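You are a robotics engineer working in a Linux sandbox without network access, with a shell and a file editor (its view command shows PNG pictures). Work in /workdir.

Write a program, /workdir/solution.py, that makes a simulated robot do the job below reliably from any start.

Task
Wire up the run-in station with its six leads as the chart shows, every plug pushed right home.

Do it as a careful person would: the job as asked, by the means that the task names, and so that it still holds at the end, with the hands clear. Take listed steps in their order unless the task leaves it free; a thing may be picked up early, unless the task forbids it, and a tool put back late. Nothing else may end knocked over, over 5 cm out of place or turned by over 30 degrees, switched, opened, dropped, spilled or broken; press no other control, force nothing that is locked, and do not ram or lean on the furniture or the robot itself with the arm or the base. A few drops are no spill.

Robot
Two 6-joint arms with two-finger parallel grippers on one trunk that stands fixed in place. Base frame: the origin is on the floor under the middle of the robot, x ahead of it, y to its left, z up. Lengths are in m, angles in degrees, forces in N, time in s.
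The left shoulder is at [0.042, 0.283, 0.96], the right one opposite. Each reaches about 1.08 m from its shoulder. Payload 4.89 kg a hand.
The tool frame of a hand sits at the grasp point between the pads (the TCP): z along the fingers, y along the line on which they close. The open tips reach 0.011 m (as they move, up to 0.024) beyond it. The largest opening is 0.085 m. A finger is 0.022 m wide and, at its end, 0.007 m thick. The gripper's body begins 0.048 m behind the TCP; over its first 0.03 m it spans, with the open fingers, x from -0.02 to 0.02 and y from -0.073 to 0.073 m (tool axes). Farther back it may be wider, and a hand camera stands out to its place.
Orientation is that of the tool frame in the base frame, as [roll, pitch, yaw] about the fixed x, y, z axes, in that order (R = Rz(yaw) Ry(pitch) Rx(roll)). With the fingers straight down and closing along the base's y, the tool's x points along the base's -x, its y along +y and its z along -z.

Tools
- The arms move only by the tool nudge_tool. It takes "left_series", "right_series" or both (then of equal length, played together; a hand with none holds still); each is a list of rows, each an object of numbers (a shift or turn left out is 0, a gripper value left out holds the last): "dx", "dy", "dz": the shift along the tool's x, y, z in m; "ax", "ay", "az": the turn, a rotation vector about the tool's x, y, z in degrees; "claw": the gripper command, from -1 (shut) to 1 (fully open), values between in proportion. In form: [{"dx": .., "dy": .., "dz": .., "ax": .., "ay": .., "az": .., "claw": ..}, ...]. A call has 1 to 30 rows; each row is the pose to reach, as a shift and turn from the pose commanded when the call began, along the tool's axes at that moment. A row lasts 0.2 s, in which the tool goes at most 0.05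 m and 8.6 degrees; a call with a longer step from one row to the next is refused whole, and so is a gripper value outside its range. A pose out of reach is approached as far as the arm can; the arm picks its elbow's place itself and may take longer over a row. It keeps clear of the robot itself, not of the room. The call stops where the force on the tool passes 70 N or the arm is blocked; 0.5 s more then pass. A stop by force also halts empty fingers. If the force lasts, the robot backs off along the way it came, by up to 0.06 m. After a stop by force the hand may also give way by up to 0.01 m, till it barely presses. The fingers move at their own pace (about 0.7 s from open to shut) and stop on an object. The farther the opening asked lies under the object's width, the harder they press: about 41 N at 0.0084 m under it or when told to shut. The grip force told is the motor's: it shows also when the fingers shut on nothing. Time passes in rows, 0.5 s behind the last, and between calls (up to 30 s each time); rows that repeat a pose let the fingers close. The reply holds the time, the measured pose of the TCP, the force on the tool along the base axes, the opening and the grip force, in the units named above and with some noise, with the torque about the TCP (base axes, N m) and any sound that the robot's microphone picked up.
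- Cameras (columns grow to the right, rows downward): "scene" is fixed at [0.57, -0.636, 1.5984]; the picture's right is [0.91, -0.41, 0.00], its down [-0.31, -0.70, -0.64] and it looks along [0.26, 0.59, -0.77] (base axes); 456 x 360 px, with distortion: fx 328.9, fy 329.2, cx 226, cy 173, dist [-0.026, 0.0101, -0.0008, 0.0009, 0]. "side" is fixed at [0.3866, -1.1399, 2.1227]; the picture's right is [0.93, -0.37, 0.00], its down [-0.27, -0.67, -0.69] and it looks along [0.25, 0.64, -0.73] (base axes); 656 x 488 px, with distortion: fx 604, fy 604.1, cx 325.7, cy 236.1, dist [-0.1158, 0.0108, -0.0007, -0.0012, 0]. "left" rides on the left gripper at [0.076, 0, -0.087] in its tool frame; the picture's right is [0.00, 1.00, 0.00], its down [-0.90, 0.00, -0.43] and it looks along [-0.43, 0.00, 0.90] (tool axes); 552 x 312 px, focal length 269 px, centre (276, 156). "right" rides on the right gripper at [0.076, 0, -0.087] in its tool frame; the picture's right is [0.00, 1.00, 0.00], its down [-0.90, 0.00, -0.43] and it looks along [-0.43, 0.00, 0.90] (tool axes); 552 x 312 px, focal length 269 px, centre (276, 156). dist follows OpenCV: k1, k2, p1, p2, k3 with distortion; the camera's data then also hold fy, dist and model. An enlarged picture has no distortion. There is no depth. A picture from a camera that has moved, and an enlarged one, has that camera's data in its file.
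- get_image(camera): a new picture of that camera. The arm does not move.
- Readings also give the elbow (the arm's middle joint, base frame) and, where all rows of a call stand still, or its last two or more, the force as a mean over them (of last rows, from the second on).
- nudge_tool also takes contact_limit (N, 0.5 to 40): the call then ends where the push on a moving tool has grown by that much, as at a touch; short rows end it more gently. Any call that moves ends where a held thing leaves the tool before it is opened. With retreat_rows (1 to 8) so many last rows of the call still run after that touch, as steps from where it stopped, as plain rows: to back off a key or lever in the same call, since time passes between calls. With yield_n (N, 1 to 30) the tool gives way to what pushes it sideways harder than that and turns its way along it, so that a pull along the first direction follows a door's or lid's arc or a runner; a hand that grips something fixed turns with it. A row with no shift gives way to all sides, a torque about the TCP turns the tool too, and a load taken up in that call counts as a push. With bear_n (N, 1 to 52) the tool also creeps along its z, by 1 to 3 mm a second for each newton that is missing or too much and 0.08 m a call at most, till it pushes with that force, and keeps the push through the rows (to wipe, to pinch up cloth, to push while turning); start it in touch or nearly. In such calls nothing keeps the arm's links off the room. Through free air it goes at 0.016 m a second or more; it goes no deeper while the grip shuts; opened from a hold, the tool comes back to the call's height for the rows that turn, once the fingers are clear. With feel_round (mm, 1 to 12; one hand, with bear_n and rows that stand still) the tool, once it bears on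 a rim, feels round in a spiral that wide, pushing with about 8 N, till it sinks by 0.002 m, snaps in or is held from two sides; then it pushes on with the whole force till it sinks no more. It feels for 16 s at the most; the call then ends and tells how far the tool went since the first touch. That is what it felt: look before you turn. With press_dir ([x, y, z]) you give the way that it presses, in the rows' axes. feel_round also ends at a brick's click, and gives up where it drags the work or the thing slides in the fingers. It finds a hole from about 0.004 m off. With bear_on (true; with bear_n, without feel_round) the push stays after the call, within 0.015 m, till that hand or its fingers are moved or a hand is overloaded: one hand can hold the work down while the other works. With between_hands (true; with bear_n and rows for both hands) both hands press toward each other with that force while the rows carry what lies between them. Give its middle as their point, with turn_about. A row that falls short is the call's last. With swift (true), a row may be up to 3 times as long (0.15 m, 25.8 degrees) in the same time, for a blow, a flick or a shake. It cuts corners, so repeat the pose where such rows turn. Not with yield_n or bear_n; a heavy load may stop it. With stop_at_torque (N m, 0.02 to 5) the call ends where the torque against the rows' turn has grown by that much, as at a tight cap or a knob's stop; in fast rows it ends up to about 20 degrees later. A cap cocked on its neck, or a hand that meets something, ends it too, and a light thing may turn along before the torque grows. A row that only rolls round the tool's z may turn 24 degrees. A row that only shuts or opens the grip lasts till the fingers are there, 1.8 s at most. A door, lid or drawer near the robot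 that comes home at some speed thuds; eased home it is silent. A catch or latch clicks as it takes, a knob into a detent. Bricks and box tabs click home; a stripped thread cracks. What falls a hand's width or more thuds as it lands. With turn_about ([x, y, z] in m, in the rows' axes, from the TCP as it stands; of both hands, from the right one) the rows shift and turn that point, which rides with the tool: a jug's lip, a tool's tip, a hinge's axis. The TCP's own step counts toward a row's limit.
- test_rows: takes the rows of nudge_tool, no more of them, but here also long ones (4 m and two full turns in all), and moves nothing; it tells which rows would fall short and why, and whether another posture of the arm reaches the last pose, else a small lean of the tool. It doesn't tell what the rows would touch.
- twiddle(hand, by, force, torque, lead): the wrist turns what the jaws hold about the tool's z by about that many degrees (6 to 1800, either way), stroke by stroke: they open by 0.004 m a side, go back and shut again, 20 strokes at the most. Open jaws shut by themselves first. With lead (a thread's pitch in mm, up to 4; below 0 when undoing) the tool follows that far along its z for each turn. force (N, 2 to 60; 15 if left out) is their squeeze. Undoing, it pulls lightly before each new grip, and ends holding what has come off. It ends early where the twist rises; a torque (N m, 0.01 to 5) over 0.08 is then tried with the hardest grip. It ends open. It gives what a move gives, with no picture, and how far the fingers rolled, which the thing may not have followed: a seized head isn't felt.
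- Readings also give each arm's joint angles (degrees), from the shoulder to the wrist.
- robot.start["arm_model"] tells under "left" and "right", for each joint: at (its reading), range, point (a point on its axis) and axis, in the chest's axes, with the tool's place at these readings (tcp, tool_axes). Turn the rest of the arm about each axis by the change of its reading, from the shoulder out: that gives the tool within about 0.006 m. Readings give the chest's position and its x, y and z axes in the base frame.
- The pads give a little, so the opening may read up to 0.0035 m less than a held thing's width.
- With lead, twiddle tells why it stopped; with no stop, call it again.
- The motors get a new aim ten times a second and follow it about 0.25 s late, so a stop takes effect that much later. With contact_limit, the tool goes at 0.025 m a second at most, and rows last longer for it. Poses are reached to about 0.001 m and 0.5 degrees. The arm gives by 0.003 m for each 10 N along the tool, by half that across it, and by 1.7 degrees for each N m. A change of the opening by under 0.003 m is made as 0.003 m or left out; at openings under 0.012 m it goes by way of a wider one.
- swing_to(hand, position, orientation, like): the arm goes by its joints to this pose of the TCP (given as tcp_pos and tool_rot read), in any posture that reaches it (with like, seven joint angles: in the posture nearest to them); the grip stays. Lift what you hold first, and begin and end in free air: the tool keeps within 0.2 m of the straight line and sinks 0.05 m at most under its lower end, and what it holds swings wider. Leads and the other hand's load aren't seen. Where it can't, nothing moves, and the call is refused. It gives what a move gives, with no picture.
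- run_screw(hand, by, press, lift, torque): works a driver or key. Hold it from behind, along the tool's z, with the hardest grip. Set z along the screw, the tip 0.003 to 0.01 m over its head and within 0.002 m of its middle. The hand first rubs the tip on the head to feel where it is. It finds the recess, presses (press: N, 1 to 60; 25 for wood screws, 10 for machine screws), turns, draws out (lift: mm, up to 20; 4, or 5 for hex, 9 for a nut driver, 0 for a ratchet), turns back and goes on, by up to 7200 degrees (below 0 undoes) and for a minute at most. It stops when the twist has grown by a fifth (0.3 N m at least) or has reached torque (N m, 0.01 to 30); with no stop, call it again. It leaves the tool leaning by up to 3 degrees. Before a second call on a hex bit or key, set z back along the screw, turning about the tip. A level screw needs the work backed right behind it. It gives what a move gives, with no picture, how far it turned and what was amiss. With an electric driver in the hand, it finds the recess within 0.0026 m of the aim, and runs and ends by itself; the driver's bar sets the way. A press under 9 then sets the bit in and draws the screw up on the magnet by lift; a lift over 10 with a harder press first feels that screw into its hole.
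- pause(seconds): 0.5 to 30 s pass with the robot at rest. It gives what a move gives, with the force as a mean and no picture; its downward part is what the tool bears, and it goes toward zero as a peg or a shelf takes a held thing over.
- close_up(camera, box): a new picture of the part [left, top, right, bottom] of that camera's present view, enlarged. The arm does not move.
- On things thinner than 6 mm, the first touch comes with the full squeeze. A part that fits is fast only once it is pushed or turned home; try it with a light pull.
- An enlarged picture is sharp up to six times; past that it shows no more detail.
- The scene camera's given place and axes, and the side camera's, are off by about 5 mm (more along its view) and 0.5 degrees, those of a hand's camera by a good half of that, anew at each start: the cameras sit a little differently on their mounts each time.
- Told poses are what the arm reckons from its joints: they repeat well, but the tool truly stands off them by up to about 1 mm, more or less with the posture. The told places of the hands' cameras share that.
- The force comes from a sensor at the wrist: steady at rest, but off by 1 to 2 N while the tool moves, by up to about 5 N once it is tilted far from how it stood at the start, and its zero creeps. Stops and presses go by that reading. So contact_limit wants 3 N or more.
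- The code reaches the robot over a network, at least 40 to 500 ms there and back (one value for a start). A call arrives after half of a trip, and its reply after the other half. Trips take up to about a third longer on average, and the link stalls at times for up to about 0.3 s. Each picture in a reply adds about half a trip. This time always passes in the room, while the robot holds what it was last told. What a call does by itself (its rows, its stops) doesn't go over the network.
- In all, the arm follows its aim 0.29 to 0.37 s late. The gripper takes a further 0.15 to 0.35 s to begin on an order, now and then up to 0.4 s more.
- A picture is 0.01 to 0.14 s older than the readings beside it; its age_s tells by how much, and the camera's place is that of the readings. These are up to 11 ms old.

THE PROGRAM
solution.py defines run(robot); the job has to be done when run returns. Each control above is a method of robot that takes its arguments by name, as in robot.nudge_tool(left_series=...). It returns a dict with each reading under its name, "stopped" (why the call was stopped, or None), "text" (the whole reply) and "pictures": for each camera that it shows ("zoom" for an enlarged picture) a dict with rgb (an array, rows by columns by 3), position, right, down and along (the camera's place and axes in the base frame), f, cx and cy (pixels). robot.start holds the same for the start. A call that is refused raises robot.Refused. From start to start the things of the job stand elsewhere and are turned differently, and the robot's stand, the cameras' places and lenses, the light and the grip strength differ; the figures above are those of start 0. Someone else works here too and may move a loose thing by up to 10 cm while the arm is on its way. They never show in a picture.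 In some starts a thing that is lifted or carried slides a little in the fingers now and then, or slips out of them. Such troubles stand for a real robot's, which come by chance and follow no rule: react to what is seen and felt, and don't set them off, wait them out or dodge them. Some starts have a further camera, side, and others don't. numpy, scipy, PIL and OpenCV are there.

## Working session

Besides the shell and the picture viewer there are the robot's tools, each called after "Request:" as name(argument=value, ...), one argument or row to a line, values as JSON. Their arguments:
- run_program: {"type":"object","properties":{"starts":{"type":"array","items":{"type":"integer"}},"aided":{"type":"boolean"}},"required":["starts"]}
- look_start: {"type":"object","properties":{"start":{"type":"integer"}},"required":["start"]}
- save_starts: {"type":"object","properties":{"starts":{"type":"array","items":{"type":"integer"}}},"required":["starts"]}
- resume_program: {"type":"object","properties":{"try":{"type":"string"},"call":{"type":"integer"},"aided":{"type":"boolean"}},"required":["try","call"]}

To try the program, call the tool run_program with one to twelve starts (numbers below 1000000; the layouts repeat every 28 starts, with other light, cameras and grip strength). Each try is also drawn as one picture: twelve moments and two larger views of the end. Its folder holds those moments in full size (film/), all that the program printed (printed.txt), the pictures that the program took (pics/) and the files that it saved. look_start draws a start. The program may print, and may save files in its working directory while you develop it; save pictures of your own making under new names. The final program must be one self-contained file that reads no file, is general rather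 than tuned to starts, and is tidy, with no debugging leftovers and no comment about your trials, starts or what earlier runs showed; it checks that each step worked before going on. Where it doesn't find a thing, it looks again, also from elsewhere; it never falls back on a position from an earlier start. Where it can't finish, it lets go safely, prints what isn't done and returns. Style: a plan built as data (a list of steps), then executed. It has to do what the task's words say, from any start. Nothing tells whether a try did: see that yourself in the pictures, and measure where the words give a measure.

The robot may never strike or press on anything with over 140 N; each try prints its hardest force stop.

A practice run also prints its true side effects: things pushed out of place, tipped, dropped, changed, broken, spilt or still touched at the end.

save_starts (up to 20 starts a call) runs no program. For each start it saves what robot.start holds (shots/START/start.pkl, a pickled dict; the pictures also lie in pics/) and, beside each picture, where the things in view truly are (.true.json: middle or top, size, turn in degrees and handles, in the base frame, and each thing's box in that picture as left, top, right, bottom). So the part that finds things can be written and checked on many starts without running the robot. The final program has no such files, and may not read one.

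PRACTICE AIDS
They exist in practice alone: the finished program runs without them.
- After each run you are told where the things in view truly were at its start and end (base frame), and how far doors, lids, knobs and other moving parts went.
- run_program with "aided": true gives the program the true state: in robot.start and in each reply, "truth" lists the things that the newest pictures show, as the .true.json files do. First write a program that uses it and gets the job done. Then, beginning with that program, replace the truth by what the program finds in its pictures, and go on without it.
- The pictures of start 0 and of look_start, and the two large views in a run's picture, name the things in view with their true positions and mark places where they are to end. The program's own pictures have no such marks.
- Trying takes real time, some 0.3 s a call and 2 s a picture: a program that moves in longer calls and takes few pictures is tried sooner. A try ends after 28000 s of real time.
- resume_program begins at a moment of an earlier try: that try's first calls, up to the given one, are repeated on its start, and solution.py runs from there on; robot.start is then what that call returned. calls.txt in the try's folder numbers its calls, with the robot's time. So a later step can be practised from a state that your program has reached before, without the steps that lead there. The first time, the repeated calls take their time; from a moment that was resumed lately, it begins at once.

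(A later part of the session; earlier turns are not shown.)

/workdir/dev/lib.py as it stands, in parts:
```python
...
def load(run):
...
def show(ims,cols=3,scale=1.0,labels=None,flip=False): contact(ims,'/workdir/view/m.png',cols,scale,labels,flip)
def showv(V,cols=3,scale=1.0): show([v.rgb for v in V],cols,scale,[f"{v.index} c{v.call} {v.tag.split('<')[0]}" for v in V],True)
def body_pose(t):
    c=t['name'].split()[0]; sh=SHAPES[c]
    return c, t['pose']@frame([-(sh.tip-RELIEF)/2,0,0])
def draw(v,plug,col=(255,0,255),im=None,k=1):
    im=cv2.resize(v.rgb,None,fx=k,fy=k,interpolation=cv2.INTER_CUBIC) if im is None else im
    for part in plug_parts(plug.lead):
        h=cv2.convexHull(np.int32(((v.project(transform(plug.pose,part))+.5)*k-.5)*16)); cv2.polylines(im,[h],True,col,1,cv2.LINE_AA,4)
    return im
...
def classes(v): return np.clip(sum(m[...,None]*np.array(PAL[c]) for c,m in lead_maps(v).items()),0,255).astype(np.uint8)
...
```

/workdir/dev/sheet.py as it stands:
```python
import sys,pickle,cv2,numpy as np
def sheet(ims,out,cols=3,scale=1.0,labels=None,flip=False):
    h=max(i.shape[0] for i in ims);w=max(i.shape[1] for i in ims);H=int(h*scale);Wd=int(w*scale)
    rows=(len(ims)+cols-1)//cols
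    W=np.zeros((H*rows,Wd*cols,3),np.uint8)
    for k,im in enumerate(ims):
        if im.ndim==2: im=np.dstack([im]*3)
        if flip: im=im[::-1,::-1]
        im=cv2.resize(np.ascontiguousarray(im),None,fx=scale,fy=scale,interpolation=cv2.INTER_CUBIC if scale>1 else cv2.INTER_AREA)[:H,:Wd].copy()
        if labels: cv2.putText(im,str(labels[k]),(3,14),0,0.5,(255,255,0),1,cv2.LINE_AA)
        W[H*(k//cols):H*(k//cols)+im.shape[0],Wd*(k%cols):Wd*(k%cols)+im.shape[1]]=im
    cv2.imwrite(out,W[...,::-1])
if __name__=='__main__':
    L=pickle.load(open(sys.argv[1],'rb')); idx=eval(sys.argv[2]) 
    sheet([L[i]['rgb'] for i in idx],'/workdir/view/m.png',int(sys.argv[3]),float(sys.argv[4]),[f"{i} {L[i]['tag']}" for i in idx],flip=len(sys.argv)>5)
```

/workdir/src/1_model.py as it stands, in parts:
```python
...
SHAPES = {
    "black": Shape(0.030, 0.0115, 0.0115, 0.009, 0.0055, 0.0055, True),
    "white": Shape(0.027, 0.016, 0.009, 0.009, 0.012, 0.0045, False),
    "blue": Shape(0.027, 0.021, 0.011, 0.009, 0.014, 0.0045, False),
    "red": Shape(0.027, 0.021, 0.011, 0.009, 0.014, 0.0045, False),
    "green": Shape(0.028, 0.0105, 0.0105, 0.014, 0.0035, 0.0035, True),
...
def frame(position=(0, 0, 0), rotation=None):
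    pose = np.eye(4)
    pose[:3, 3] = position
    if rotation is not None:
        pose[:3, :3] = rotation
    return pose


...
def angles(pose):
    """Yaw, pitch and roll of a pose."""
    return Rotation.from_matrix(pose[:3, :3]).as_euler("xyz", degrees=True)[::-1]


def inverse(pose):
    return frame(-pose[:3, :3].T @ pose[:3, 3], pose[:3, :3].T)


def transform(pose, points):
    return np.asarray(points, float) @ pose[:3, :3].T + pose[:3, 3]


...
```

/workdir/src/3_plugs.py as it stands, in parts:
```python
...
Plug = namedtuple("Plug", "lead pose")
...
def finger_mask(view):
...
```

Request:
run_program(
  starts=[28,35,29],
  aided=true,
)

```text
start 28: the program ran to its end; ended at 2151 s after 1008 calls; force stops 0; side effects: none; picture: runs/015_start28/film.png
truly, at the start (base frame, m): black station lead middle [0.689, 0.108, 0.743]; black lead plug middle [0.699, 0.373, 0.746], turned -2.0 degrees; black lead plug middle [0.678, -0.157, 0.746], turned 178.0 degrees; white station lead middle [0.78, 0.182, 0.742]; white lead plug middle [0.812, 0.446, 0.744], turned -7.0 degrees; white lead plug middle [0.747, -0.081, 0.744], turned 173.0 degrees; blue station lead middle [0.851, -0.172, 0.743]; blue lead plug middle [0.847, 0.094, 0.745], turned 1.0 degrees; blue lead plug middle [0.855, -0.437, 0.745], turned -179.0 degrees; red station lead middle [0.825, 0.058, 0.743]; red lead plug middle [0.859, 0.322, 0.745], turned -7.0 degrees; red lead plug middle [0.795, -0.206, 0.745], turned 173.0 degrees; green station lead middle [0.87, -0.087, 0.743]; green lead plug middle [0.862, 0.181, 0.745], turned 1.0 degrees; green lead plug middle [0.876, -0.354, 0.745], turned -179.0 degrees; yellow station lead middle [0.726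, -0.096, 0.743]
truly, at the end (base frame, m): black station lead middle [0.692, 0.185, 0.743]; black lead plug middle [0.859, 0.337, 0.746], turned -73.0 degrees; black lead plug middle [0.758, 0.047, 0.746], turned -97.0 degrees; white station lead middle [0.67, 0.153, 0.739]; white lead plug middle [0.863, 0.236, 0.744], turned -101.0 degrees; white lead plug middle [0.695, -0.005, 0.747], turned -78.0 degrees; blue station lead middle [0.766, -0.182, 0.755]; blue lead plug middle [0.874, -0.031, 0.773], turned -89.0 degrees; blue lead plug middle [0.874, -0.233, 0.775], turned -90.0 degrees; red station lead middle [0.827, 0.063, 0.754]; red lead plug middle [0.874, 0.133, 0.775], turned -91.0 degrees; red lead plug middle [0.874, -0.07, 0.774], turned -88.0 degrees; green station lead middle [0.795, -0.185, 0.745]; green lead plug middle [0.794, -0.121, 0.746], turned 48.0 degrees; green lead plug middle [0.831, -0.396, 0.746], turned 40.0 degrees; yellow station lead middle [0.777, -0.243, 0.753]
9 plugged 6 setbacks

start 35: the program ran to its end; ended at 1370 s after 672 calls; force stops 1, the hardest at 70 N; side effects: none; picture: runs/015_start35/film.png
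truly, at the start (base frame, m): black station lead middle [0.693, 0.231, 0.743]; black lead plug middle [0.745, 0.491, 0.746], turned -9.0 degrees; black lead plug middle [0.64, -0.029, 0.746], turned 169.0 degrees; white station lead middle [0.749, 0.183, 0.743]; white lead plug middle [0.701, 0.443, 0.744], turned 6.0 degrees; white lead plug middle [0.815, -0.074, 0.744], turned -169.0 degrees; blue station lead middle [0.765, -0.103, 0.743]; blue lead plug middle [0.8, 0.16, 0.745], turned -10.0 degrees; blue lead plug middle [0.74, -0.367, 0.745], turned 175.0 degrees; red station lead middle [0.734, 0.052, 0.743]; red lead plug middle [0.704, 0.315, 0.748], turned 9.0 degrees; red lead plug middle [0.74, -0.213, 0.747], turned 179.0 degrees; green station lead middle [0.749, -0.015, 0.744]; green lead plug middle [0.779, 0.248, 0.745], turned 0.0 degrees; green lead plug middle [0.722, -0.278, 0.745], turned -174.0 degrees; yellow station lead middle [0.671, -0.182, 0.744]
truly, at the end (base frame, m): black station lead middle [0.655, 0.251, 0.745]; black lead plug middle [0.715, 0.48, 0.746], turned 13.0 degrees; black lead plug middle [0.695, 0.083, 0.748], turned -96.0 degrees; white station lead middle [0.729, 0.155, 0.749]; white lead plug middle [0.703, 0.388, 0.749], turned -70.0 degrees; white lead plug middle [0.716, -0.031, 0.753], turned -26.0 degrees; blue station lead middle [0.741, -0.067, 0.756]; blue lead plug middle [0.824, 0.02, 0.774], turned -93.0 degrees; blue lead plug middle [0.824, -0.183, 0.775], turned -89.0 degrees; red station lead middle [0.74, 0.056, 0.748]; red lead plug middle [0.73, 0.289, 0.748], turned -178.0 degrees; red lead plug middle [0.824, -0.019, 0.775], turned -91.0 degrees; green station lead middle [0.715, -0.076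, 0.749]; green lead plug middle [0.615, 0.157, 0.746], turned -151.0 degrees; green lead plug middle [0.826, -0.28, 0.774], turned 90.0 degrees; yellow station lead middle [0.749, -0.185, 0.754]
6 plugged 6 setbacks

start 29: the program ran to its end; ended at 1775 s after 889 calls; force stops 0; side effects: none; picture: runs/015_start29/film.png
truly, at the start (base frame, m): black station lead middle [0.677, 0.075, 0.743]; black lead plug middle [0.665, 0.339, 0.746], turned 3.0 degrees; black lead plug middle [0.689, -0.19, 0.746], turned -177.0 degrees; white station lead middle [0.762, 0.107, 0.743]; white lead plug middle [0.792, 0.371, 0.744], turned -2.0 degrees; white lead plug middle [0.732, -0.156, 0.744], turned 174.0 degrees; blue station lead middle [0.773, -0.066, 0.744]; blue lead plug middle [0.752, 0.198, 0.745], turned 4.0 degrees; blue lead plug middle [0.78, -0.331, 0.745], turned 176.0 degrees; red station lead middle [0.778, 0.162, 0.744]; red lead plug middle [0.751, 0.426, 0.745], turned 5.0 degrees; red lead plug middle [0.798, -0.103, 0.748], turned -176.0 degrees; green station lead middle [0.809, -0.171, 0.743]; green lead plug middle [0.813, 0.098, 0.745], turned -2.0 degrees; green lead plug middle [0.8, -0.438, 0.745], turned 174.0 degrees; yellow station lead middle [0.766, 0.0, 0.743]
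truly, at the end (base frame, m): black station lead middle [0.692, 0.27, 0.744]; black lead plug middle [0.812, 0.438, 0.746], turned -72.0 degrees; black lead plug middle [0.814, 0.127, 0.746], turned -100.0 degrees; white station lead middle [0.666, 0.087, 0.744]; white lead plug middle [0.754, 0.1, 0.747], turned -155.0 degrees; white lead plug middle [0.689, -0.136, 0.745], turned -166.0 degrees; blue station lead middle [0.728, -0.078, 0.76]; blue lead plug middle [0.824, 0.07, 0.775], turned -93.0 degrees; blue lead plug middle [0.824, -0.133, 0.774], turned -88.0 degrees; red station lead middle [0.748, 0.115, 0.753]; red lead plug middle [0.824, 0.233, 0.775], turned -90.0 degrees; red lead plug middle [0.824, 0.03, 0.774], turned -88.0 degrees; green station lead middle [0.776, -0.094, 0.75]; green lead plug middle [0.752, -0.043, 0.747], turned -31.0 degrees; green lead plug middle [0.818, -0.229, 0.749], turned -69.0 degrees; yellow station lead middle [0.729, -0.089, 0.755]
10 plugged 6 setbacks
```

```bash
cd /workdir && cut -c1-170 runs/015_start28/notes.txt | grep -v survey | head -150
```

```text
37 v18 STEP draw_out DRIVER OUT 1 54.5
43 v21 ways [(45, 'rake')]
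47 v21 rake blue False 33
53 v23 STEP draw_out DOCK B 85.5
60 v26 ways [(45, 'rake')]
64 v26 rake blue True 42
70 v28 STEP draw_out DOCK A 118.9
77 v31 ways [(31, 'cable'), (35, 'cable'), (38, 'cable'), (45, 'rake'), (45, 'cable')]
82 v31 closed 1.1 -0.8
82 v31 move aside red [-30.8 367.9   6. ] [-135.   337.9    5.5] 74.0
93 v33 STEP draw_out DRIVER LAMP 169.8
99 v36 ways [(45, 'rake')]
103 v36 rake green True 46
111 v39 ways [(45, 'rake')]
115 v39 rake green False 31
121 v41 STEP draw_out LAMP 224.7
128 v44 ways [(45, 'rake')]
132 v44 rake green True 44
145 v49 STEP connect DRIVER SCAN 271.7
149 v51 examined white [-141.4  -31.1    4.6] [-95.8   4.8   0.2] True 159.75 0.0
152 v52 ways [(15, 'body'), (16, 'body'), (17, 'body'), (17, 'body'), (24, 'body')]
155 v53 hover white [-0.8 -0.3  1.2  0.  -2.1 -1.1] 0.26
159 v53 closed 4.7 0.1
159 v53 move aside white [-141.6  -30.4    6. ] [-125.    -0.4    4.5] -97.0
170 v55 examined white [-126.    -2.4    4.7] [-90.8   3.6   0. ] True 0.0 0.0
173 v56 hover white [-1.4 -0.   1.6  0.  -2.1 -1.2] 0.31
177 v56 closed 1.2 0.1
180 v57 in hand white [  6.1  -0.3  -4.5  -0.  -30.9   0.2] 0.4
182 v58 socket DRIVER SCAN [0.  0.2 0.6]
186 v58 entered -44.2 [-1.  -0.1  0. ]
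187 v58 felt [-43.1  -3.2  17.4] [-0.5 -0.4  0.2]
189 v59 in hand white [  0.1  -0.2  -5.2  -0.  -10.7  -0.5] 0.34
191 v60 socket DRIVER SCAN None
196 v60 entered -84.7 [0.4 0.6 0.1]
197 v60 felt [-83.   -6.2  35.1] [-0.5  0.5  0. ]
199 v61 in hand white [ 0.2 -0.2 -3.  -0.1  0.  -0.3] 0.4
201 v62 socket DRIVER SCAN None
207 v62 entered -103.3 [-0.1  0.7 -0.8]
208 v62 felt [-101.2   -9.    44.1] [ 0.2  0.2 -0.6]
209 v62 SETBACK the white plug did not find DRIVER SCAN
222 v65 STEP draw_out LAMP 443.2
229 v68 ways [(45, 'rake')]
233 v68 rake green False 28
246 v73 STEP connect DRIVER POWER 491.3
250 v75 examined black [-210.  -105.9    6.6] [-92.6  -1.3   0. ] True 0.0 0.0
253 v76 hover black [-0.4  0.  -0.1  0.  -2.   0.5] 0.35
257 v76 closed 1.1 0.5
260 v77 in hand black [ -0.7  -0.1   0.1   0.  -21.9   0.6] 0.41
262 v78 socket DRIVER POWER [ 0.  -0.1  0.4]
265 v78 entered -13.7 [ 0.2 -0.1 -0.3]
266 v78 felt [-11.9   1.6  -0.9] [-0.5 -0.5 -0.7]
268 v79 in hand black [ 1.7  0.2  0.2  0.  -5.7  0.2] 0.41
270 v80 socket DRIVER POWER [ 0.  -0.2  0.1]
274 v80 entered -35.1 [-0.4  0.2 -0.1]
275 v80 felt [-33.    4.1  14. ] [-0.7  0.3  0.2]
277 v81 in hand black [ 0.5 -0.2 -0.1  0.  -1.9  0.2] 0.35
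279 v82 socket DRIVER POWER None
283 v82 entered -44.7 [-0.  -0.1 -1.1]
284 v82 felt [-43.8   3.1  20.2] [ 0.1  0.2 -0.6]
285 v82 SETBACK the black plug did not find DRIVER POWER
298 v85 STEP connect DRIVER OUT 1 621.0
303 v87 examined blue [-76.8 141.2   5.8] [97.6 -1.3 -0.2] True 141.75 22.5
305 v88 ways [(16, 'body'), (16, 'body'), (18, 'body'), (20, 'body'), (21, 'body')]
308 v89 hover blue [-0.6  0.4 -0.   0.  -1.3  1.5] 0.22
312 v89 closed 4.9 -0.3
312 v89 move aside blue [-77.1 140.5   5.8] [-115.   -19.5    5.5] 99.0
323 v91 examined blue [-113.3   12.5    5.9] [132.5   1.6   0. ] True 76.5 0.0
325 v92 ways [(6, 'body'), (8, 'body'), (9, 'body'), (12, 'body'), (17, 'body')]
328 v93 hover blue [-0.4  0.2 -0.   0.  -1.4  0.9] 0.22
332 v93 closed 3.2 -0.3
332 v93 move aside blue [-113.2   12.     5.9] [-120.   -48.     5.5] 100.0
343 v95 examined blue [-119.5  -22.5    6. ] [139.4   1.6   0. ] True 2.25 0.0
347 v96 hover blue [-0.4 -0.2 -0.6  0.  -1.8  0.7] 0.25
351 v96 closed 1.1 -0.3
354 v97 in hand blue [ 2.7 -0.7 -2.9 -0.1 -1.3  0.4] 0.22
356 v98 socket DRIVER OUT 1 [ 0.  -0.1  0.1]
359 v98 entered 6.3 [ 0.2 -0.2  0.2]
360 v98 pressed 22 2.0 [-19.4  -4.8   3.6] 1
361 v98 pressed 32 1.7 [-0.7 -1.   2.1] 1
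367 v99 standing out DRIVER OUT 1 [0.1 0.1 1.1] 0.37
367 v99 STEP connect DRIVER OUT 2 768.1
371 v101 examined red [ -90.1 -173.     5.5] [-100.9    0.3    0.4] True 0.0 0.0
374 v102 hover red [ 1.4  0.1 -2.1 -0.  -0.3 -0.3] 0.3
378 v102 closed 1.2 -0.3
381 v103 in hand red [ 0.9 -0.3 -3.3 -0.1 -1.4 -0.3] 0.22
383 v104 socket DRIVER OUT 2 [ 0.   0.  -0.1]
386 v104 entered 5.6 [ 1.2 -0.1 -0.2]
387 v104 pressed 22 6.0 [-0.6  0.7 -0.5] 0
388 v104 pressed 32 2.6 [-28.5  -3.6   3.2] 1
396 v105 standing out DRIVER OUT 2 [0.  0.1 0.6] 0.24
396 v105 STEP connect DRIVER NET 823.5
401 v107 examined yellow [-130.   219.4    6.7] [82.4  0.9 -0. ] True 0.0 0.0
405 v108 hover yellow [-1.7  0.3  1.1  0.  -1.4  0.6] 0.23
409 v108 closed 1.3 0.7
412 v109 in hand yellow [ 0.4 -0.6 -0.2 -0.1 -3.3  0.2] 0.28
414 v110 socket DRIVER NET [0. 0. 0.]
417 v110 entered 5.9 [-0.1 -1.   1.9]
418 v110 pressed 22 5.5 [-4.1 -0.1  2.6] 1
419 v110 pressed 32 5.0 [ 0.6 -0.7  1.5] 1
425 v111 standing out DRIVER NET [-0.3  0.3  0.7] 0.26
425 v111 STEP connect DRIVER LAMP 893.3
430 v113 examined green [-78.5 224.2   5.8] [106.7   0.5   0. ] True 110.25 0.0
432 v114 ways [(11, 'body'), (12, 'body'), (18, 'body'), (18, 'body'), (22, 'body')]
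435 v115 hover green [-1.4  0.   1.3 -0.  -1.9  0.4] 0.23
439 v115 closed 1.2 1.9
439 v115 move aside green [-78.1 222.9   7. ] [-110.   192.9    5.2] 100.0
450 v117 examined green [-102.9  203.     6.2] [108.5   0.7  -0. ] True 110.25 0.0
452 v118 ways [(13, 'body'), (14, 'body'), (16, 'body'), (18, 'body'), (19, 'body')]
455 v119 hover green [-1.5 -0.3  1.8 -0.  -2.5  0. ] 0.25
459 v119 closed 4.3 0.3
459 v119 move aside green [-102.2  201.7    8. ] [-140.   181.7    5.2] 100.0
470 v121 examined green [-142.   186.4    6. ] [110.1   0.6  -0. ] True 0.0 0.0
474 v122 hover green [-1.5  0.1  0.7  0.  -2.5  0.2] 0.23
478 v122 closed 1.2 0.3
481 v123 in hand green [ -0.1  -0.2  -1.9  -0.  -17.8  -0.1] 0.3
483 v124 socket DRIVER LAMP [ 0.   0.2 -0.3]
486 v124 entered -0.4 [-0.4  0.9 -0.5]
487 v124 felt [16.3 -0.3  6. ] [-1.5  0.4 -0.1]
488 v124 pressed 22 1.6 [-5.6 -1.3  1.5] 0
489 v124 pressed 32 1.6 [-19.4  -4.    3.7] 0
490 v124 pressed 42 1.5 [-40.3  -7.2   5.9] 0
491 v124 pressed 52 1.5 [-36.4  -4.2   6.7] 0
499 v125 standing out DRIVER LAMP [ 6.   0.  -0.8] 0.62
501 v126 standing out DRIVER LAMP [10.  -0.  -0.8] 0.63
508 v129 STEP connect DRIVER SCAN 1077.9
512 v131 examined white [-179.6   15.9    5. ] [-1.1  1.1  0. ] True 18.0 114.75
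514 v132 ways [(15, 'body'), (24, 'body'), (45, 'cable'), (56, 'cable'), (60, 'cable')]
517 v133 hover white [-0.6  0.3  0.8 -0.  -0.8 -0.1] 0.28
521 v133 closed 5.1 0.3
521 v133 move aside white [-180.2   16.2    5.9] [-155.    46.2    4.5] -1.0
532 v135 examined white [-158.2   43.9    6.2] [8.2 1.5 0. ] True 0.0 0.0
535 v136 hover white [-1.4 -0.   1.2 -0.  -0.8 -0.2] 0.32
539 v136 closed 1.2 0.8
542 v137 in hand white [  7.1   0.1  -1.2  -0.2 -26.    2.8] 0.42
544 v138 socket DRIVER SCAN [ 0.   0.2 -0.2]
548 v138 entered -32.9 [0.1 0.8 0.1]
549 v138 felt [-30.6   3.2  13.5] [ 0.1 -0.   0.3]
551 v139 in hand white [-0.9  0.  -4.9 -0.  -5.1 -0.8] 0.34
553 v140 socket DRIVER SCAN None
558 v140 entered -57.4 [ 0.5 -1.1 -0.1]
559 v140 felt [-55.6   5.5  23.8] [ 0.6 -0.4 -0.5]
561 v141 in hand white [ 0.9 -0.4 -3.8 -0.2 -3.6 -0.3] 0.36
563 v142 socket DRIVER SCAN None
568 v142 entered -74.2 [0.9 0.7 0.6]
569 v142 felt [-72.7   7.3  31.4] [ 0.4 -0.5  0. ]
570 v142 SETBACK the white plug did not find DRIVER SCAN
583 v145 STEP connect NETWORK 1240.8
587 v147 examined yellow [-196.5 -335.2    6.1] [-89.7   0.8   0.1] True 0.0 0.0
590 v148 hover yellow [-1.3 -0.3  0.7  0.  -1.  -0.6] 0.29
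594 v148 closed 1.1 0.7
```

```bash
cd /workdir && awk '$1>=173 && $1<=190 || $1>=253 && $1<=266 || $1>=351 && $1<=366 || $1>=383 && $1<=390' runs/015_start28/moves.txt | cut -c1-200; cd dev; python lib.py 015_start28 "[55,56,57,75,76,77,95,96,97,121,122,123]" 3 1
```

```text
174 330.6 r touch_down<close_on [-125.3    6.5   40.4] [-92.2 -10.1  -0.1] F [ 0.  -0.8  1.1] g 21.2 0.1
175 333.2 r touch_down<close_on [-125.3    7.6   26.7] [-92.2 -10.1  -0.1] F [-0.1 -0.4  2.2] g 21.2 0.0 stopped in row 9 (right hand): the force on the tool changed by as much as was asked; the 
176 334.3 r close_on<connect [-125.4    7.7   27.4] [-92.2 -10.1  -0.1] F [ 0.4 -0.2  0.2] g 21.2 0.1
177 336.4 r set_gap<close_on [-125.5    7.6   27.4] [-91.7  -9.7   0.2] F [ 0.1 -0.6  0.8] g 16.1 28.6
178 340.2 r carry<carry_to [-125.7    7.7  100.9] [-91.7  -9.7   0.2] F [ 0.2 -0.6  0.5] g 16.1 29.4
179 343.5 r carry<carry_to [-101.    56.4  100.6] [-0.5 -9.9 -0.2] F [-0.8 -0.1 -0.7] g 16.1 28.6
181 346.2 r carry<aim [-67.7  57.2  84.7] [-0.2 11.6  0.1] F [ 0.7 -1.   0.8] g 16.1 28.3
183 347.2 r enter<insert [-67.4  57.4  84. ] [-0.2 11.5  0. ] F [ 0.4 -1.1  0.5] g 16.1 28.5
184 348.3 r steady_force<enter [-67.4  57.5  84. ] [-0.1 11.5  0. ] F [ 0.6 -0.9  0.5] g 16.1 28.6
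185 349.6 r enter<insert [-66.9  56.   83.3] [-0.1 11.9  0.3] F [ 0.  -0.9  0.6] g 16.1 28.4
186 350.9 r enter<insert [-66.   55.   82.5] [-0.1 11.9  0.4] F [-0.4 -1.   0.5] g 16.1 28.8
187 363.6 r enter<insert [-64.9  54.2  82.1] [-0.1 11.8  0.4] F [ 0.1 -1.3  0.7] g 16.1 28.6
188 366.5 r insert<connect [-133.    55.3  122.2] [-0.1 11.8  0.4] F [ 0.3 -0.5 -0.2] g 16.1 28.6
190 368.8 r carry<aim [-105.    55.4  109.1] [-0.2 18.7  0.1] F [ 1.2 -1.3  0.2] g 16.1 28.7
254 504.6 l touch_down<close_on [-209.7  -99.6   42.9] [-92.   -9.9  -0. ] F [ 1.  -0.6  0.4] g 16.1 0.0
255 507.3 l touch_down<close_on [-209.7  -99.4   26.7] [-92.   -9.9  -0. ] F [ 1.  -0.7  0.7] g 16.1 0.0 stopped in row 10 (left hand): the force on the tool changed by as much as was asked; the 
256 508.4 l close_on<connect [-209.7  -99.6   27.6] [-92.   -9.9  -0. ] F [ 0.8 -0.8 -0.1] g 16.1 0.0
257 510.3 l set_gap<close_on [-209.7  -99.6   27.5] [-92.   -9.9  -0. ] F [ 1.  -1.1  0.1] g 12.0 28.5
258 514.1 l carry<carry_to [-209.9  -99.3  100.3] [-92.   -9.9  -0. ] F [ 1.  -0.8 -1.7] g 12.0 28.9
259 523.9 l carry<carry_to [-100.3   96.2   99.8] [ 0.1 -9.9 -0.1] F [-0.  -0.3 -0.9] g 12.0 28.8
261 528.2 l carry<aim [-41.4  95.   55.6] [-0.6 11.9 -0.2] F [ 0.4 -0.8  1.5] g 12.0 28.8
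263 529.4 l enter<insert [-37.1  94.5  55. ] [-0.6 11.8 -0.2] F [ 0.4 -0.8  1.4] g 12.0 28.9
264 530.5 l steady_force<enter [-37.   94.5  55.2] [-0.6 11.7 -0.2] F [ 0.5 -0.6  1.3] g 12.0 28.6
265 532.2 l enter<insert [-35.   96.5  54.7] [-0.6 11.6 -0.3] F [ 0.7 -0.7  1. ] g 12.0 28.8
266 544.9 l enter<insert [-33.2  96.6  54.5] [-0.7 11.2 -0.6] F [-0.  -1.1  0.6] g 12.0 28.9
351 736.9 r set_gap<close_on [-113.   -28.1   27.5] [139.8 -10.   -0.1] F [-0.2 -0.9  0.6] g 20.7 28.5
352 740.7 r carry<carry_to [-113.3  -27.3  100.2] [139.8 -10.   -0.1] F [-0.2 -0.3  0.1] g 20.7 28.6
353 745.2 r carry<carry_to [-101.2   18.8  100.3] [  0.3 -10.2   0.2] F [-1.8  0.9 -0.6] g 21.2 28.9
355 749.0 r carry<aim [-52.7  19.6  58.3] [-0.5 -8.7  0.1] F [-1.8  1.5 -0.2] g 21.2 29.2
357 750.6 r enter<insert [-36.4  19.6  57.9] [-0.5 -8.7  0.1] F [-2.   1.2 -0.2] g 21.2 28.7
358 751.7 r steady_force<enter [-36.4  19.7  58. ] [-0.5 -8.7  0.1] F [-2.   1.2 -0.2] g 21.2 28.8
359 755.1 r enter<insert [-26.5  19.8  57.2] [-0.5 -8.   0. ] F [-1.8  1.   0. ] g 21.2 29.2 stopped in row 14 (right hand): the force on the tool changed by as much as was asked; the
360 758.2 r press_home<insert [-21.8  19.8  57.5] [-0.3 -7.1 -0.2] F [-21.4  -3.6   3.4] g 21.2 28.7 heard: snap
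361 760.2 r press_home<insert [-21.5  19.8  57.4] [-0.3 -6.7 -0.3] F [-2.7  0.2  1.9] g 21.2 29.1 stopped in row 6 (right hand): the force on the tool changed by as much as was asked; the 
362 761.2 r steady_force<ease_off [-21.6  19.8  57.4] [-0.3 -6.7 -0.3] F [-1.6  0.1  2.3] g 21.2 28.9
363 762.4 r steady_force<ease_off [-21.6  19.8  57.4] [-0.3 -6.7 -0.3] F [-1.5  0.1  2.5] g 21.2 28.5
364 764.2 r set_gap<let_go [-21.3  19.8  56.4] [-0.3 -6.7 -0.3] F [-1.2  0.6  1.1] g 26.0 0.0
365 766.3 r let_go<insert [-23.8  20.1 136.5] [-0.3 -6.7 -0.3] F [-1.   0.9  0.2] g 26.0 0.0
366 768.1 r travel<look [-21.3  18.9 181.2] [ 0.  -9.9 -0. ] F [-1.2  0.8 -0.8] g 85.1 0.0
384 802.4 r enter<insert [-34.9 -19.1  58.5] [ 0.3 -8.2  0. ] F [-1.4  0.6  0. ] g 21.2 28.5
385 803.5 r steady_force<enter [-34.9 -19.   58.6] [ 0.3 -8.2  0. ] F [-1.4  0.6  0. ] g 21.2 29.1
386 806.7 r enter<insert [-25.5 -18.3  58.1] [ 0.4 -7.7 -0. ] F [-0.2  0.5 -0.2] g 21.2 28.6 stopped in row 13 (right hand): the force on the tool changed by as much as was asked; the
387 809.4 r press_home<insert [-24.1 -18.3  57.9] [ 0.  -7.9  0.1] F [-2.   1.3 -0.5] g 21.2 29.3 stopped in row 11 (right hand): the force on the tool changed by as much as was asked; the
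388 812.9 r press_home<insert [-20.7 -18.4  57.7] [ 0.1 -7.3  0.2] F [-29.9  -3.    3.2] g 20.7 29.2 heard: snap
389 814.0 r steady_force<ease_off [-20.7 -18.4  57.7] [ 0.  -7.3  0.1] F [-30.1  -3.6   3.6] g 20.7 28.7
390 815.1 r ease_off<insert [-20.8 -18.5  57.5] [ 0.1 -7.8  0.2] F [-11.1   2.   -1.5] g 20.7 28.8
```

View /workdir/view/m.png

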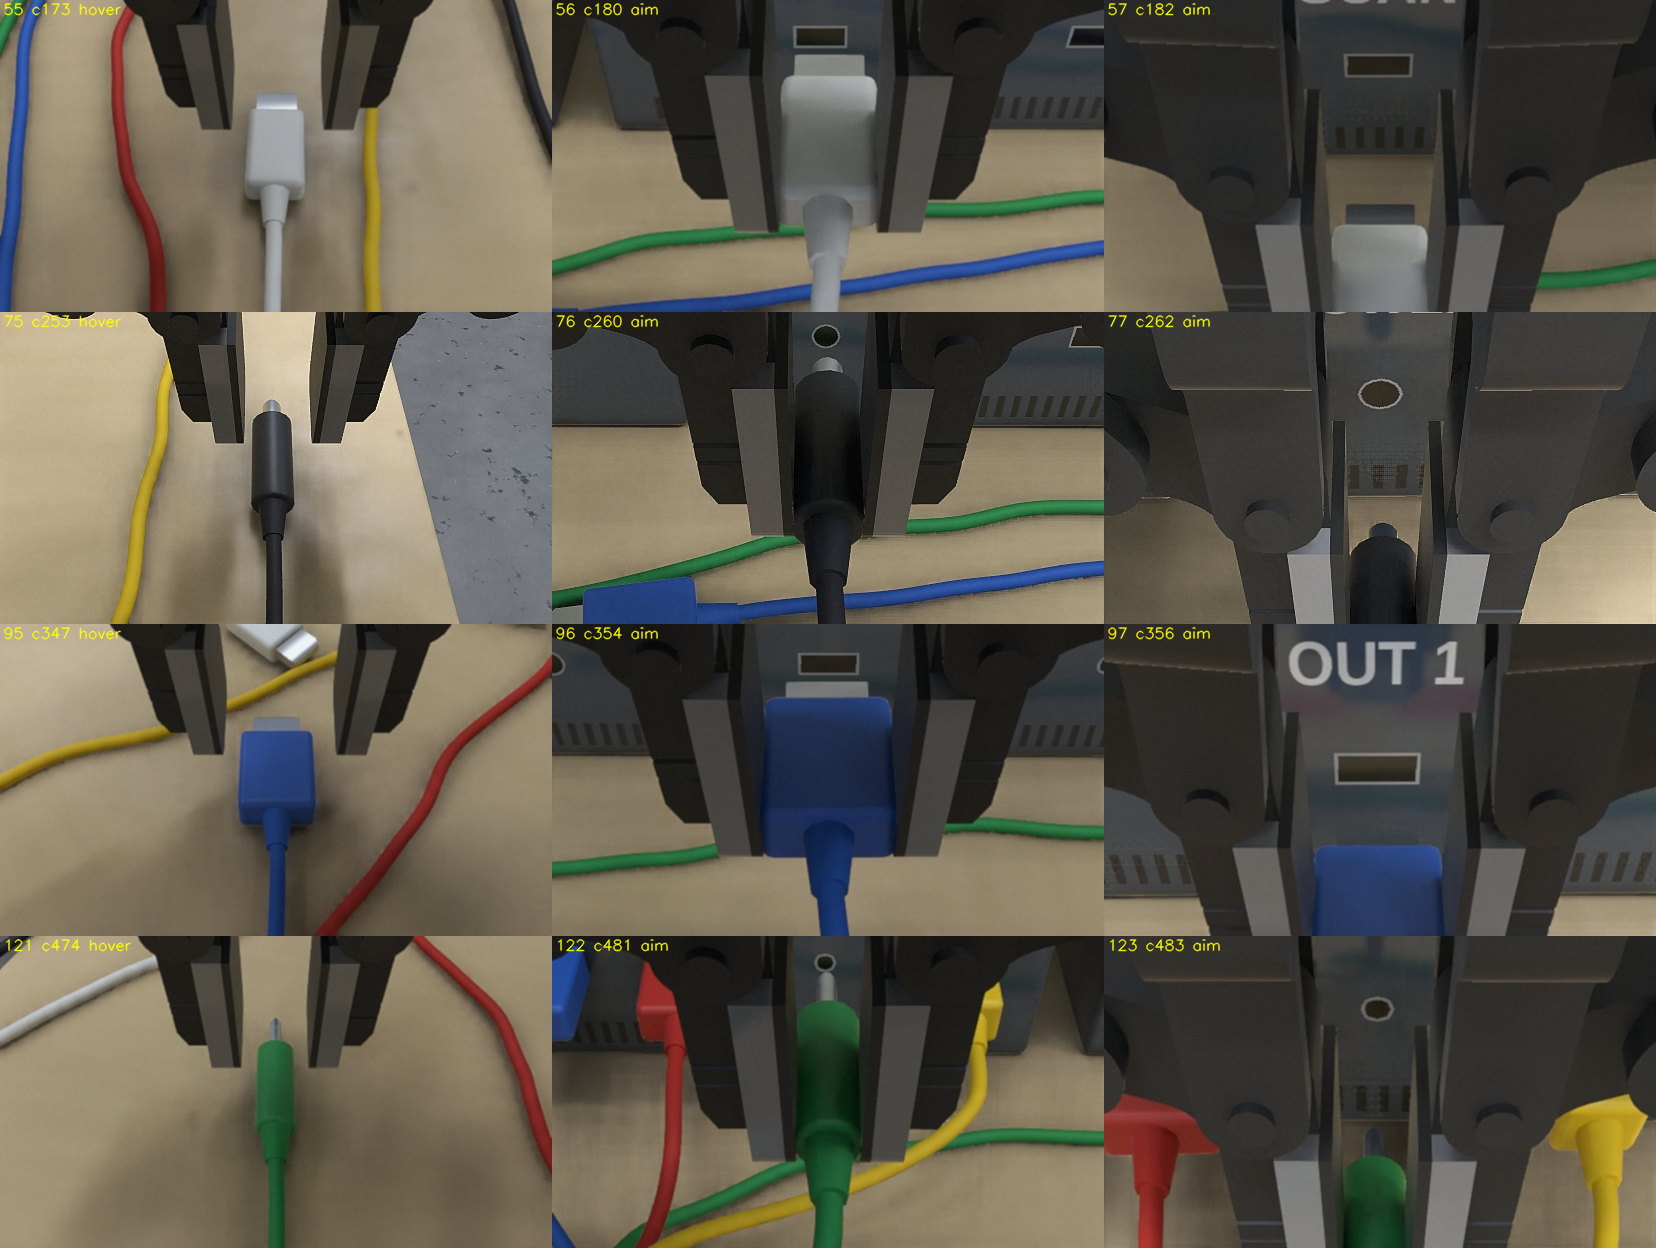

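```bash
cd /workdir/dev && cat > held.py <<'E'
from lib import *
for run in sys.argv[1:]:
    V=load(run); seen=None
    N={int(l.split()[0]):l.strip() for l in open(sorted(glob.glob(f'/workdir/runs/{run}*'))[-1]+'/notes.txt') if 'in hand' in l}
    for v in V:
        if v.call in N:
            tipc=transform(v.tool,[0,0,.02])
            T=[t for t in v.truth if np.linalg.norm(t['pose'][:3,3]-tipc)<.03]
            if T:
                t=T[0]; c,P=body_pose(t)
                print(run[-2:],N[v.call].split('hand')[1],'| v',v.index,'true tilt',t['tilt'],'yaw',round(angles(P)[0]),'in tool',transform(inverse(v.tool),P[:3,3])*1e3,'tooltilt',round(180-np.degrees(np.arccos(v.tool[2,2]))))
            else: print(run[-2:],N[v.call].split('hand')[1])
E
python held.py 015_start28 015_start35 015_start29 | awk '!s[$1 $2 $(NF-3)]++' | cut -c1-150 | head -50
```

```text
28  white [  6.1  -0.3  -4.5  -0.  -30.9   0.2] 0.4 | v 56 true tilt 90 yaw -1 in tool [-7.1  0.3 22.5] tooltilt 10
28  black [ -0.7  -0.1   0.1   0.  -21.9   0.6] 0.41 | v 76 true tilt 90 yaw 0 in tool [-5.9 -0.5 20.8] tooltilt 10
28  black [ 1.7  0.2  0.2  0.  -5.7  0.2] 0.41 | v 78 true tilt 69 yaw -2 in tool [-4.9 -0.  20.5] tooltilt 12
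28  blue [ 2.7 -0.7 -2.9 -0.1 -1.3  0.4] 0.22 | v 96 true tilt 89 yaw 1 in tool [-5.3  0.1 20.5] tooltilt 10
28  red [ 0.9 -0.3 -3.3 -0.1 -1.4 -0.3] 0.22 | v 102 true tilt 90 yaw 0 in tool [-3.5  0.8 20.9] tooltilt 9
28  yellow [ 0.4 -0.6 -0.2 -0.1 -3.3  0.2] 0.28
28  green [ -0.1  -0.2  -1.9  -0.  -17.8  -0.1] 0.3 | v 122 true tilt 90 yaw 0 in tool [-5.1  0.7 21. ] tooltilt 10
28  white [-0.9  0.  -4.9 -0.  -5.1 -0.8] 0.34 | v 138 true tilt 68 yaw -5 in tool [-8.5 -0.6 21.2] tooltilt 12
28  white [ 0.9 -0.4 -3.8 -0.2 -3.6 -0.3] 0.36 | v 140 true tilt 63 yaw -4 in tool [-8.4  0.  21.6] tooltilt 17
28  black [  1.1  -0.3   0.1  -0.  -17.7   0.3] 0.36 | v 160 true tilt 90 yaw 0 in tool [-2.8  0.  20.9] tooltilt 10
28  black [ 0.4 -0.3 -0.3  0.  -6.6 -0.3] 0.3 | v 162 true tilt 75 yaw -1 in tool [-3.   0.1 20. ] tooltilt 5
28  green [  1.2  -0.3  -2.9  -0.  -11.3  -0.6] 0.29 | v 176 true tilt 90 yaw -180 in tool [-7.5  0.6 23.8] tooltilt 16
28  red [ 0.7 -0.2 -3.5 -0.  -5.1  1.3] 0.28 | v 190 true tilt 88 yaw 1 in tool [-4.4 -0.2 21. ] tooltilt 10
28  black [  1.3   0.   -0.    0.  -18.    0.4] 0.37 | v 196 true tilt 90 yaw 0 in tool [-5.  -0.2 21.3] tooltilt 10
28  blue [ 2.2 -0.5 -3.5 -0.1 -2.2 -0.3] 0.22 | v 206 true tilt 90 yaw 0 in tool [-4.8  0.4 20. ] tooltilt 10
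28  white [  6.6  -0.3  -2.3  -0.2 -27.2   1.7] 0.38 | v 222 true tilt 90 yaw 2 in tool [-6.7  0.4 21.8] tooltilt 10
28  white [ -0.7  -0.2  -4.3   0.1 -10.2  -0.6] 0.36 | v 224 true tilt 69 yaw -3 in tool [-6.4  1.1 20.8] tooltilt 11
28  white [ 1.  -0.4 -4.5 -0.1 -4.8 -0.8] 0.4 | v 226 true tilt 62 yaw -4 in tool [-6.1  0.1 20.9] tooltilt 18
28  black [ -0.1  -0.1  -0.1   0.  -18.3  -0.3] 0.36 | v 234 true tilt 90 yaw -1 in tool [-4.5 -0.3 21.2] tooltilt 10
28  black [ 0.5  0.1  0.   0.  -6.7  0.2] 0.34 | v 236 true tilt 72 yaw -2 in tool [-4.2 -0.4 21.1] tooltilt 9
28  black [-0.1  0.1 -0.   0.  -3.1  0.1] 0.32 | v 238 true tilt 66 yaw -2 in tool [-4.9  0.1 21. ] tooltilt 14
35  black [ -1.2  -0.5   0.3   0.  -17.5  -0.2] 0.3 | v 41 true tilt 90 yaw 0 in tool [-1.9 -0.2 20.9] tooltilt 10
35  black [-0.5  0.1 -0.2  0.  -5.7  0.4] 0.32 | v 43 true tilt 73 yaw 1 in tool [-1.6  0.4 19.6] tooltilt 8
35  yellow [ 0.5 -0.5 -0.  -0.2 -0.8  0.4] 0.3
35  blue [ 2.8 -0.7 -3.  -0.  -0.5  0.3] 0.23 | v 74 true tilt 88 yaw 0 in tool [-5.8  0.5 20.9] tooltilt 10
35  red [ 2.3 -0.8 -3.1 -0.4  4.7 -0.2] 0.23 | v 84 true tilt 83 yaw -1 in tool [-3.1  0.6 17.8] tooltilt 10
35  green [ -0.7  -0.4  -1.9   0.  -25.1   0.4] 0.29 | v 90 true tilt 90 yaw 1 in tool [-5.8  0.7 21.5] tooltilt 10
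35  green [ 0.4 -0.1 -1.   0.   0.3  0.1] 0.34 | v 92 true tilt 67 yaw -2 in tool [-6.2 -0.  22.3] tooltilt 14
35  green [ 0.6  0.4 -0.7  0.   0.1 -0.2] 0.33 | v 94 true tilt 67 yaw -2 in tool [-5.7 -0.3 22.5] tooltilt 14
35  green [  1.5  -0.7  -2.9   0.  -10.9  -0.7] 0.3 | v 113 true tilt 90 yaw 179 in tool [-8.7  0.8 22.6] tooltilt 15
35  black [  1.9  -0.3  -0.1   0.  -16.6   0.6] 0.37 | v 123 true tilt 92 yaw -7 in tool [-3.7  1.1 18.6] tooltilt 10
35  black [ 0.1 -0.1  0.1  0.  -8.   0.7] 0.32 | v 125 true tilt 76 yaw 38 in tool [-2.1  1.7 18. ] tooltilt 6
35  black [ 0.   0.3  0.1  0.  -3.3  0.1] 0.32 | v 127 true tilt 70 yaw 46 in tool [-2.3  1.  18.8] tooltilt 12
35  yellow [ 2.1 -0.5 -1.6 -0.  -6.2 -0. ] 0.28
35  blue [ 2.1 -0.5 -4.1  0.1 -3.6 -0.2] 0.22 | v 148 true tilt 90 yaw 0 in tool [-3.7  0.9 19.7] tooltilt 10
29  blue [ 2.3 -0.7 -3.3 -0.  -3.   0.4] 0.23 | v 62 true tilt 90 yaw 1 in tool [-6.3  0.7 21.4] tooltilt 10
29  red [ 1.6  0.4 -3.3 -0.   0.2 -0.5] 0.23 | v 76 true tilt 88 yaw 0 in tool [-4.5 -0.2 19.2] tooltilt 10
29  yellow [  1.4  -0.4  -0.9  -0.1 -11.5   0.3] 0.3
29  black [ -0.6  -0.5  -0.2   0.  -17.4   0.2] 0.32 | v 103 true tilt 90 yaw 0 in tool [-2.7  0.6 20.3] tooltilt 10
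29  white [  8.3  -0.4  -3.8  -0.2 -28.    2.4] 0.41 | v 113 true tilt 90 yaw 0 in tool [-6.1  0.6 21.8] tooltilt 10
29  green [  3.   -0.6  -2.6   0.  -15.    0.2] 0.29 | v 150 true tilt 90 yaw -179 in tool [-11.8   0.5  22.4] tooltilt 10
29  black [  1.6  -0.5   0.   -0.  -19.1   1. ] 0.39 | v 160 true tilt 90 yaw 0 in tool [-5.1  0.4 20.4] tooltilt 10
29  blue [ 2.3  0.2 -3.8 -0.  -2.7 -0.4] 0.24 | v 177 true tilt 90 yaw 0 in tool [-5.5 -0.3 19.9] tooltilt 10
29  green [  0.8   0.2  -2.6   0.  -17.9  -0.8] 0.26 | v 183 true tilt 90 yaw -1 in tool [-5.9 -0.2 22. ] tooltilt 15
29  white [  6.8  -0.3  -2.6  -0.2 -29.2   0.8] 0.37 | v 193 true tilt 89 yaw 0 in tool [-5.8  0.4 21.8] tooltilt 10
29  red [ 2.1 -0.5 -3.4 -0.2 -2.2  0.4] 0.22 | v 222 true tilt 90 yaw 0 in tool [-5.5  0.3 20.1] tooltilt 10
```

```bash
cd /workdir/dev && cat > t5.py <<'E'
from lib import *
V=load('015_start28'); ims=[]
for i in (56,76,96,122,102,108):
    v=V[i]; tipc=transform(v.tool,[0,0,.02])
    T=[t for t in v.truth if np.linalg.norm(t['pose'][:3,3]-tipc)<.03]
    c,P=body_pose(T[0]) if T else ('yellow',frame(v.point))
    P=frame(v.point)
    a=draw(v,Plug(c,P)); b=draw(v,Plug(c,P),im=classes(v).copy())
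    b[finger_mask(v)]=b[finger_mask(v)]//2+40
    ims+=[a[:,126:426],b[:,126:426]]
show(ims,6,1,None,True)
E
python t5.py
```

```text
(no output)
```

View /workdir/view/m.png

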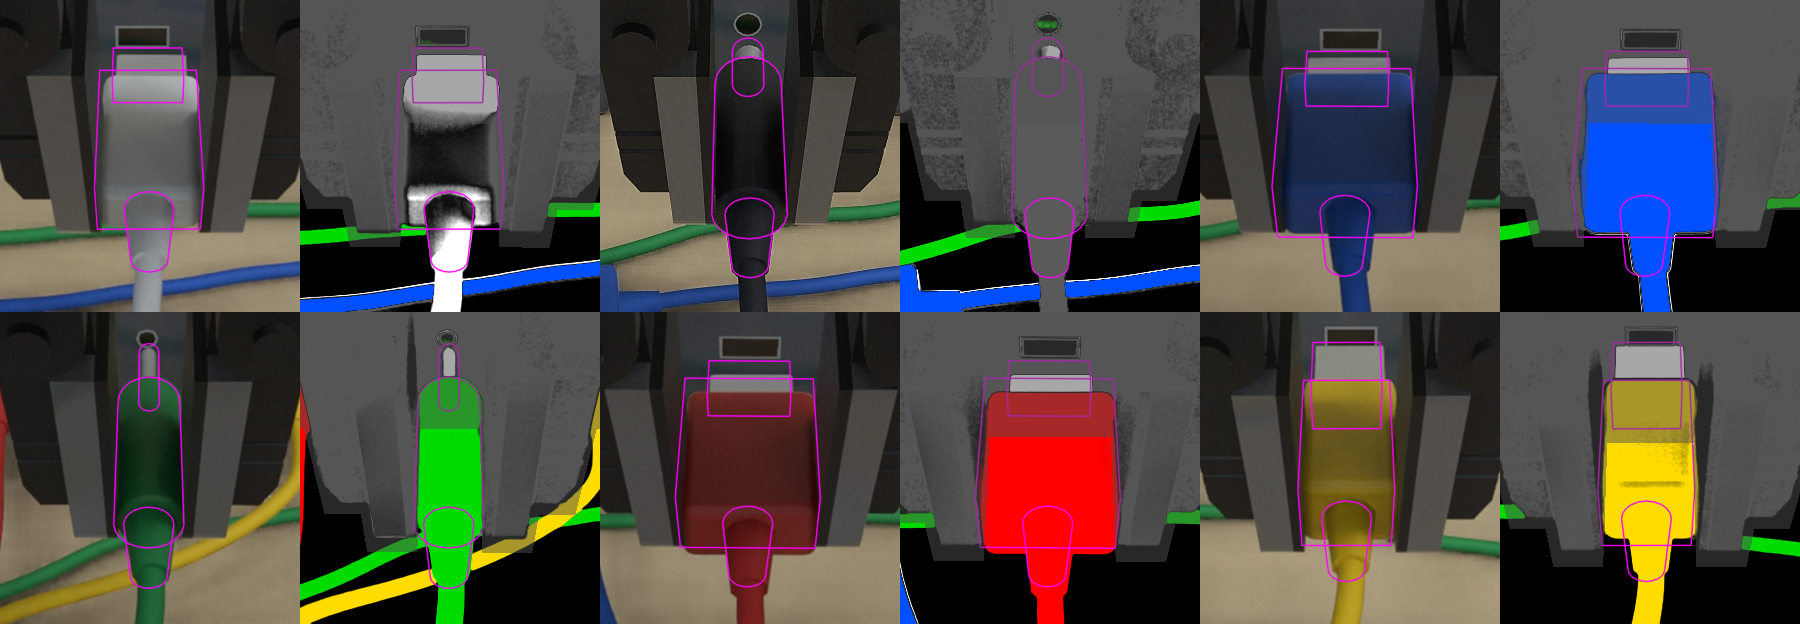

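```bash
cd /workdir/dev && cat > t6.py <<'E'
from lib import *
for run in ('015_start28','015_start35','015_start29'):
    V=load(run)
    print(run,{v.side:(v.station[2,3]*1e3).round(2) for v in V[20:]})
    Z=[(t['pose'][2,3]*1e3-SHAPES[t['name'].split()[0]].height*500) for v in V[15:25] for t in v.truth]
    print(np.median(Z), np.mean([z for z in Z if z<2]))
V=load('015_start28')
S=[v for v in V if 'standing_out' in v.tag][:9]
showv(S,3,1)
E
python t6.py; grep -h "closed" ../runs/015*/notes.txt | awk '$4<2.5{s+=$4;n++}END{print s/n,n}'; grep -h "SETBACK" ../runs/015*/notes.txt
```

```text
015_start28 {'left': np.float64(738.84), 'right': np.float64(739.15)}
0.6592786323484416 0.8168492298013663
015_start35 {'left': np.float64(738.88), 'right': np.float64(737.93)}
1.5726258727593638 1.165092704745469
015_start29 {'left': np.float64(738.83), 'right': np.float64(737.98)}
1.417736216125431 1.0655091364962361
1.225 48
209 v62 SETBACK the white plug did not find DRIVER SCAN
285 v82 SETBACK the black plug did not find DRIVER POWER
570 v142 SETBACK the white plug did not find DRIVER SCAN
677 v166 SETBACK the black plug did not find DRIVER POWER
949 v228 SETBACK the white plug did not find DRIVER SCAN
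1001 v240 SETBACK the black plug did not find DRIVER POWER
142 v48 SETBACK the fingers did not shut on the lead alone
366 v97 SETBACK the fingers did not shut on the lead alone
647 v171 SETBACK something lies under the fingers
796 v213 SETBACK something lies under the fingers
861 v228 SETBACK something lies under the fingers
882 v234 SETBACK the lead caught on something
169 v54 SETBACK the fingers did not shut on the lead alone
369 v96 SETBACK the green plug did not find DRIVER LAMP
507 v129 SETBACK the black plug did not find DRIVER POWER
621 v158 SETBACK the white plug has moved
647 v168 SETBACK the white plug has moved
671 v178 SETBACK the white plug has moved
```

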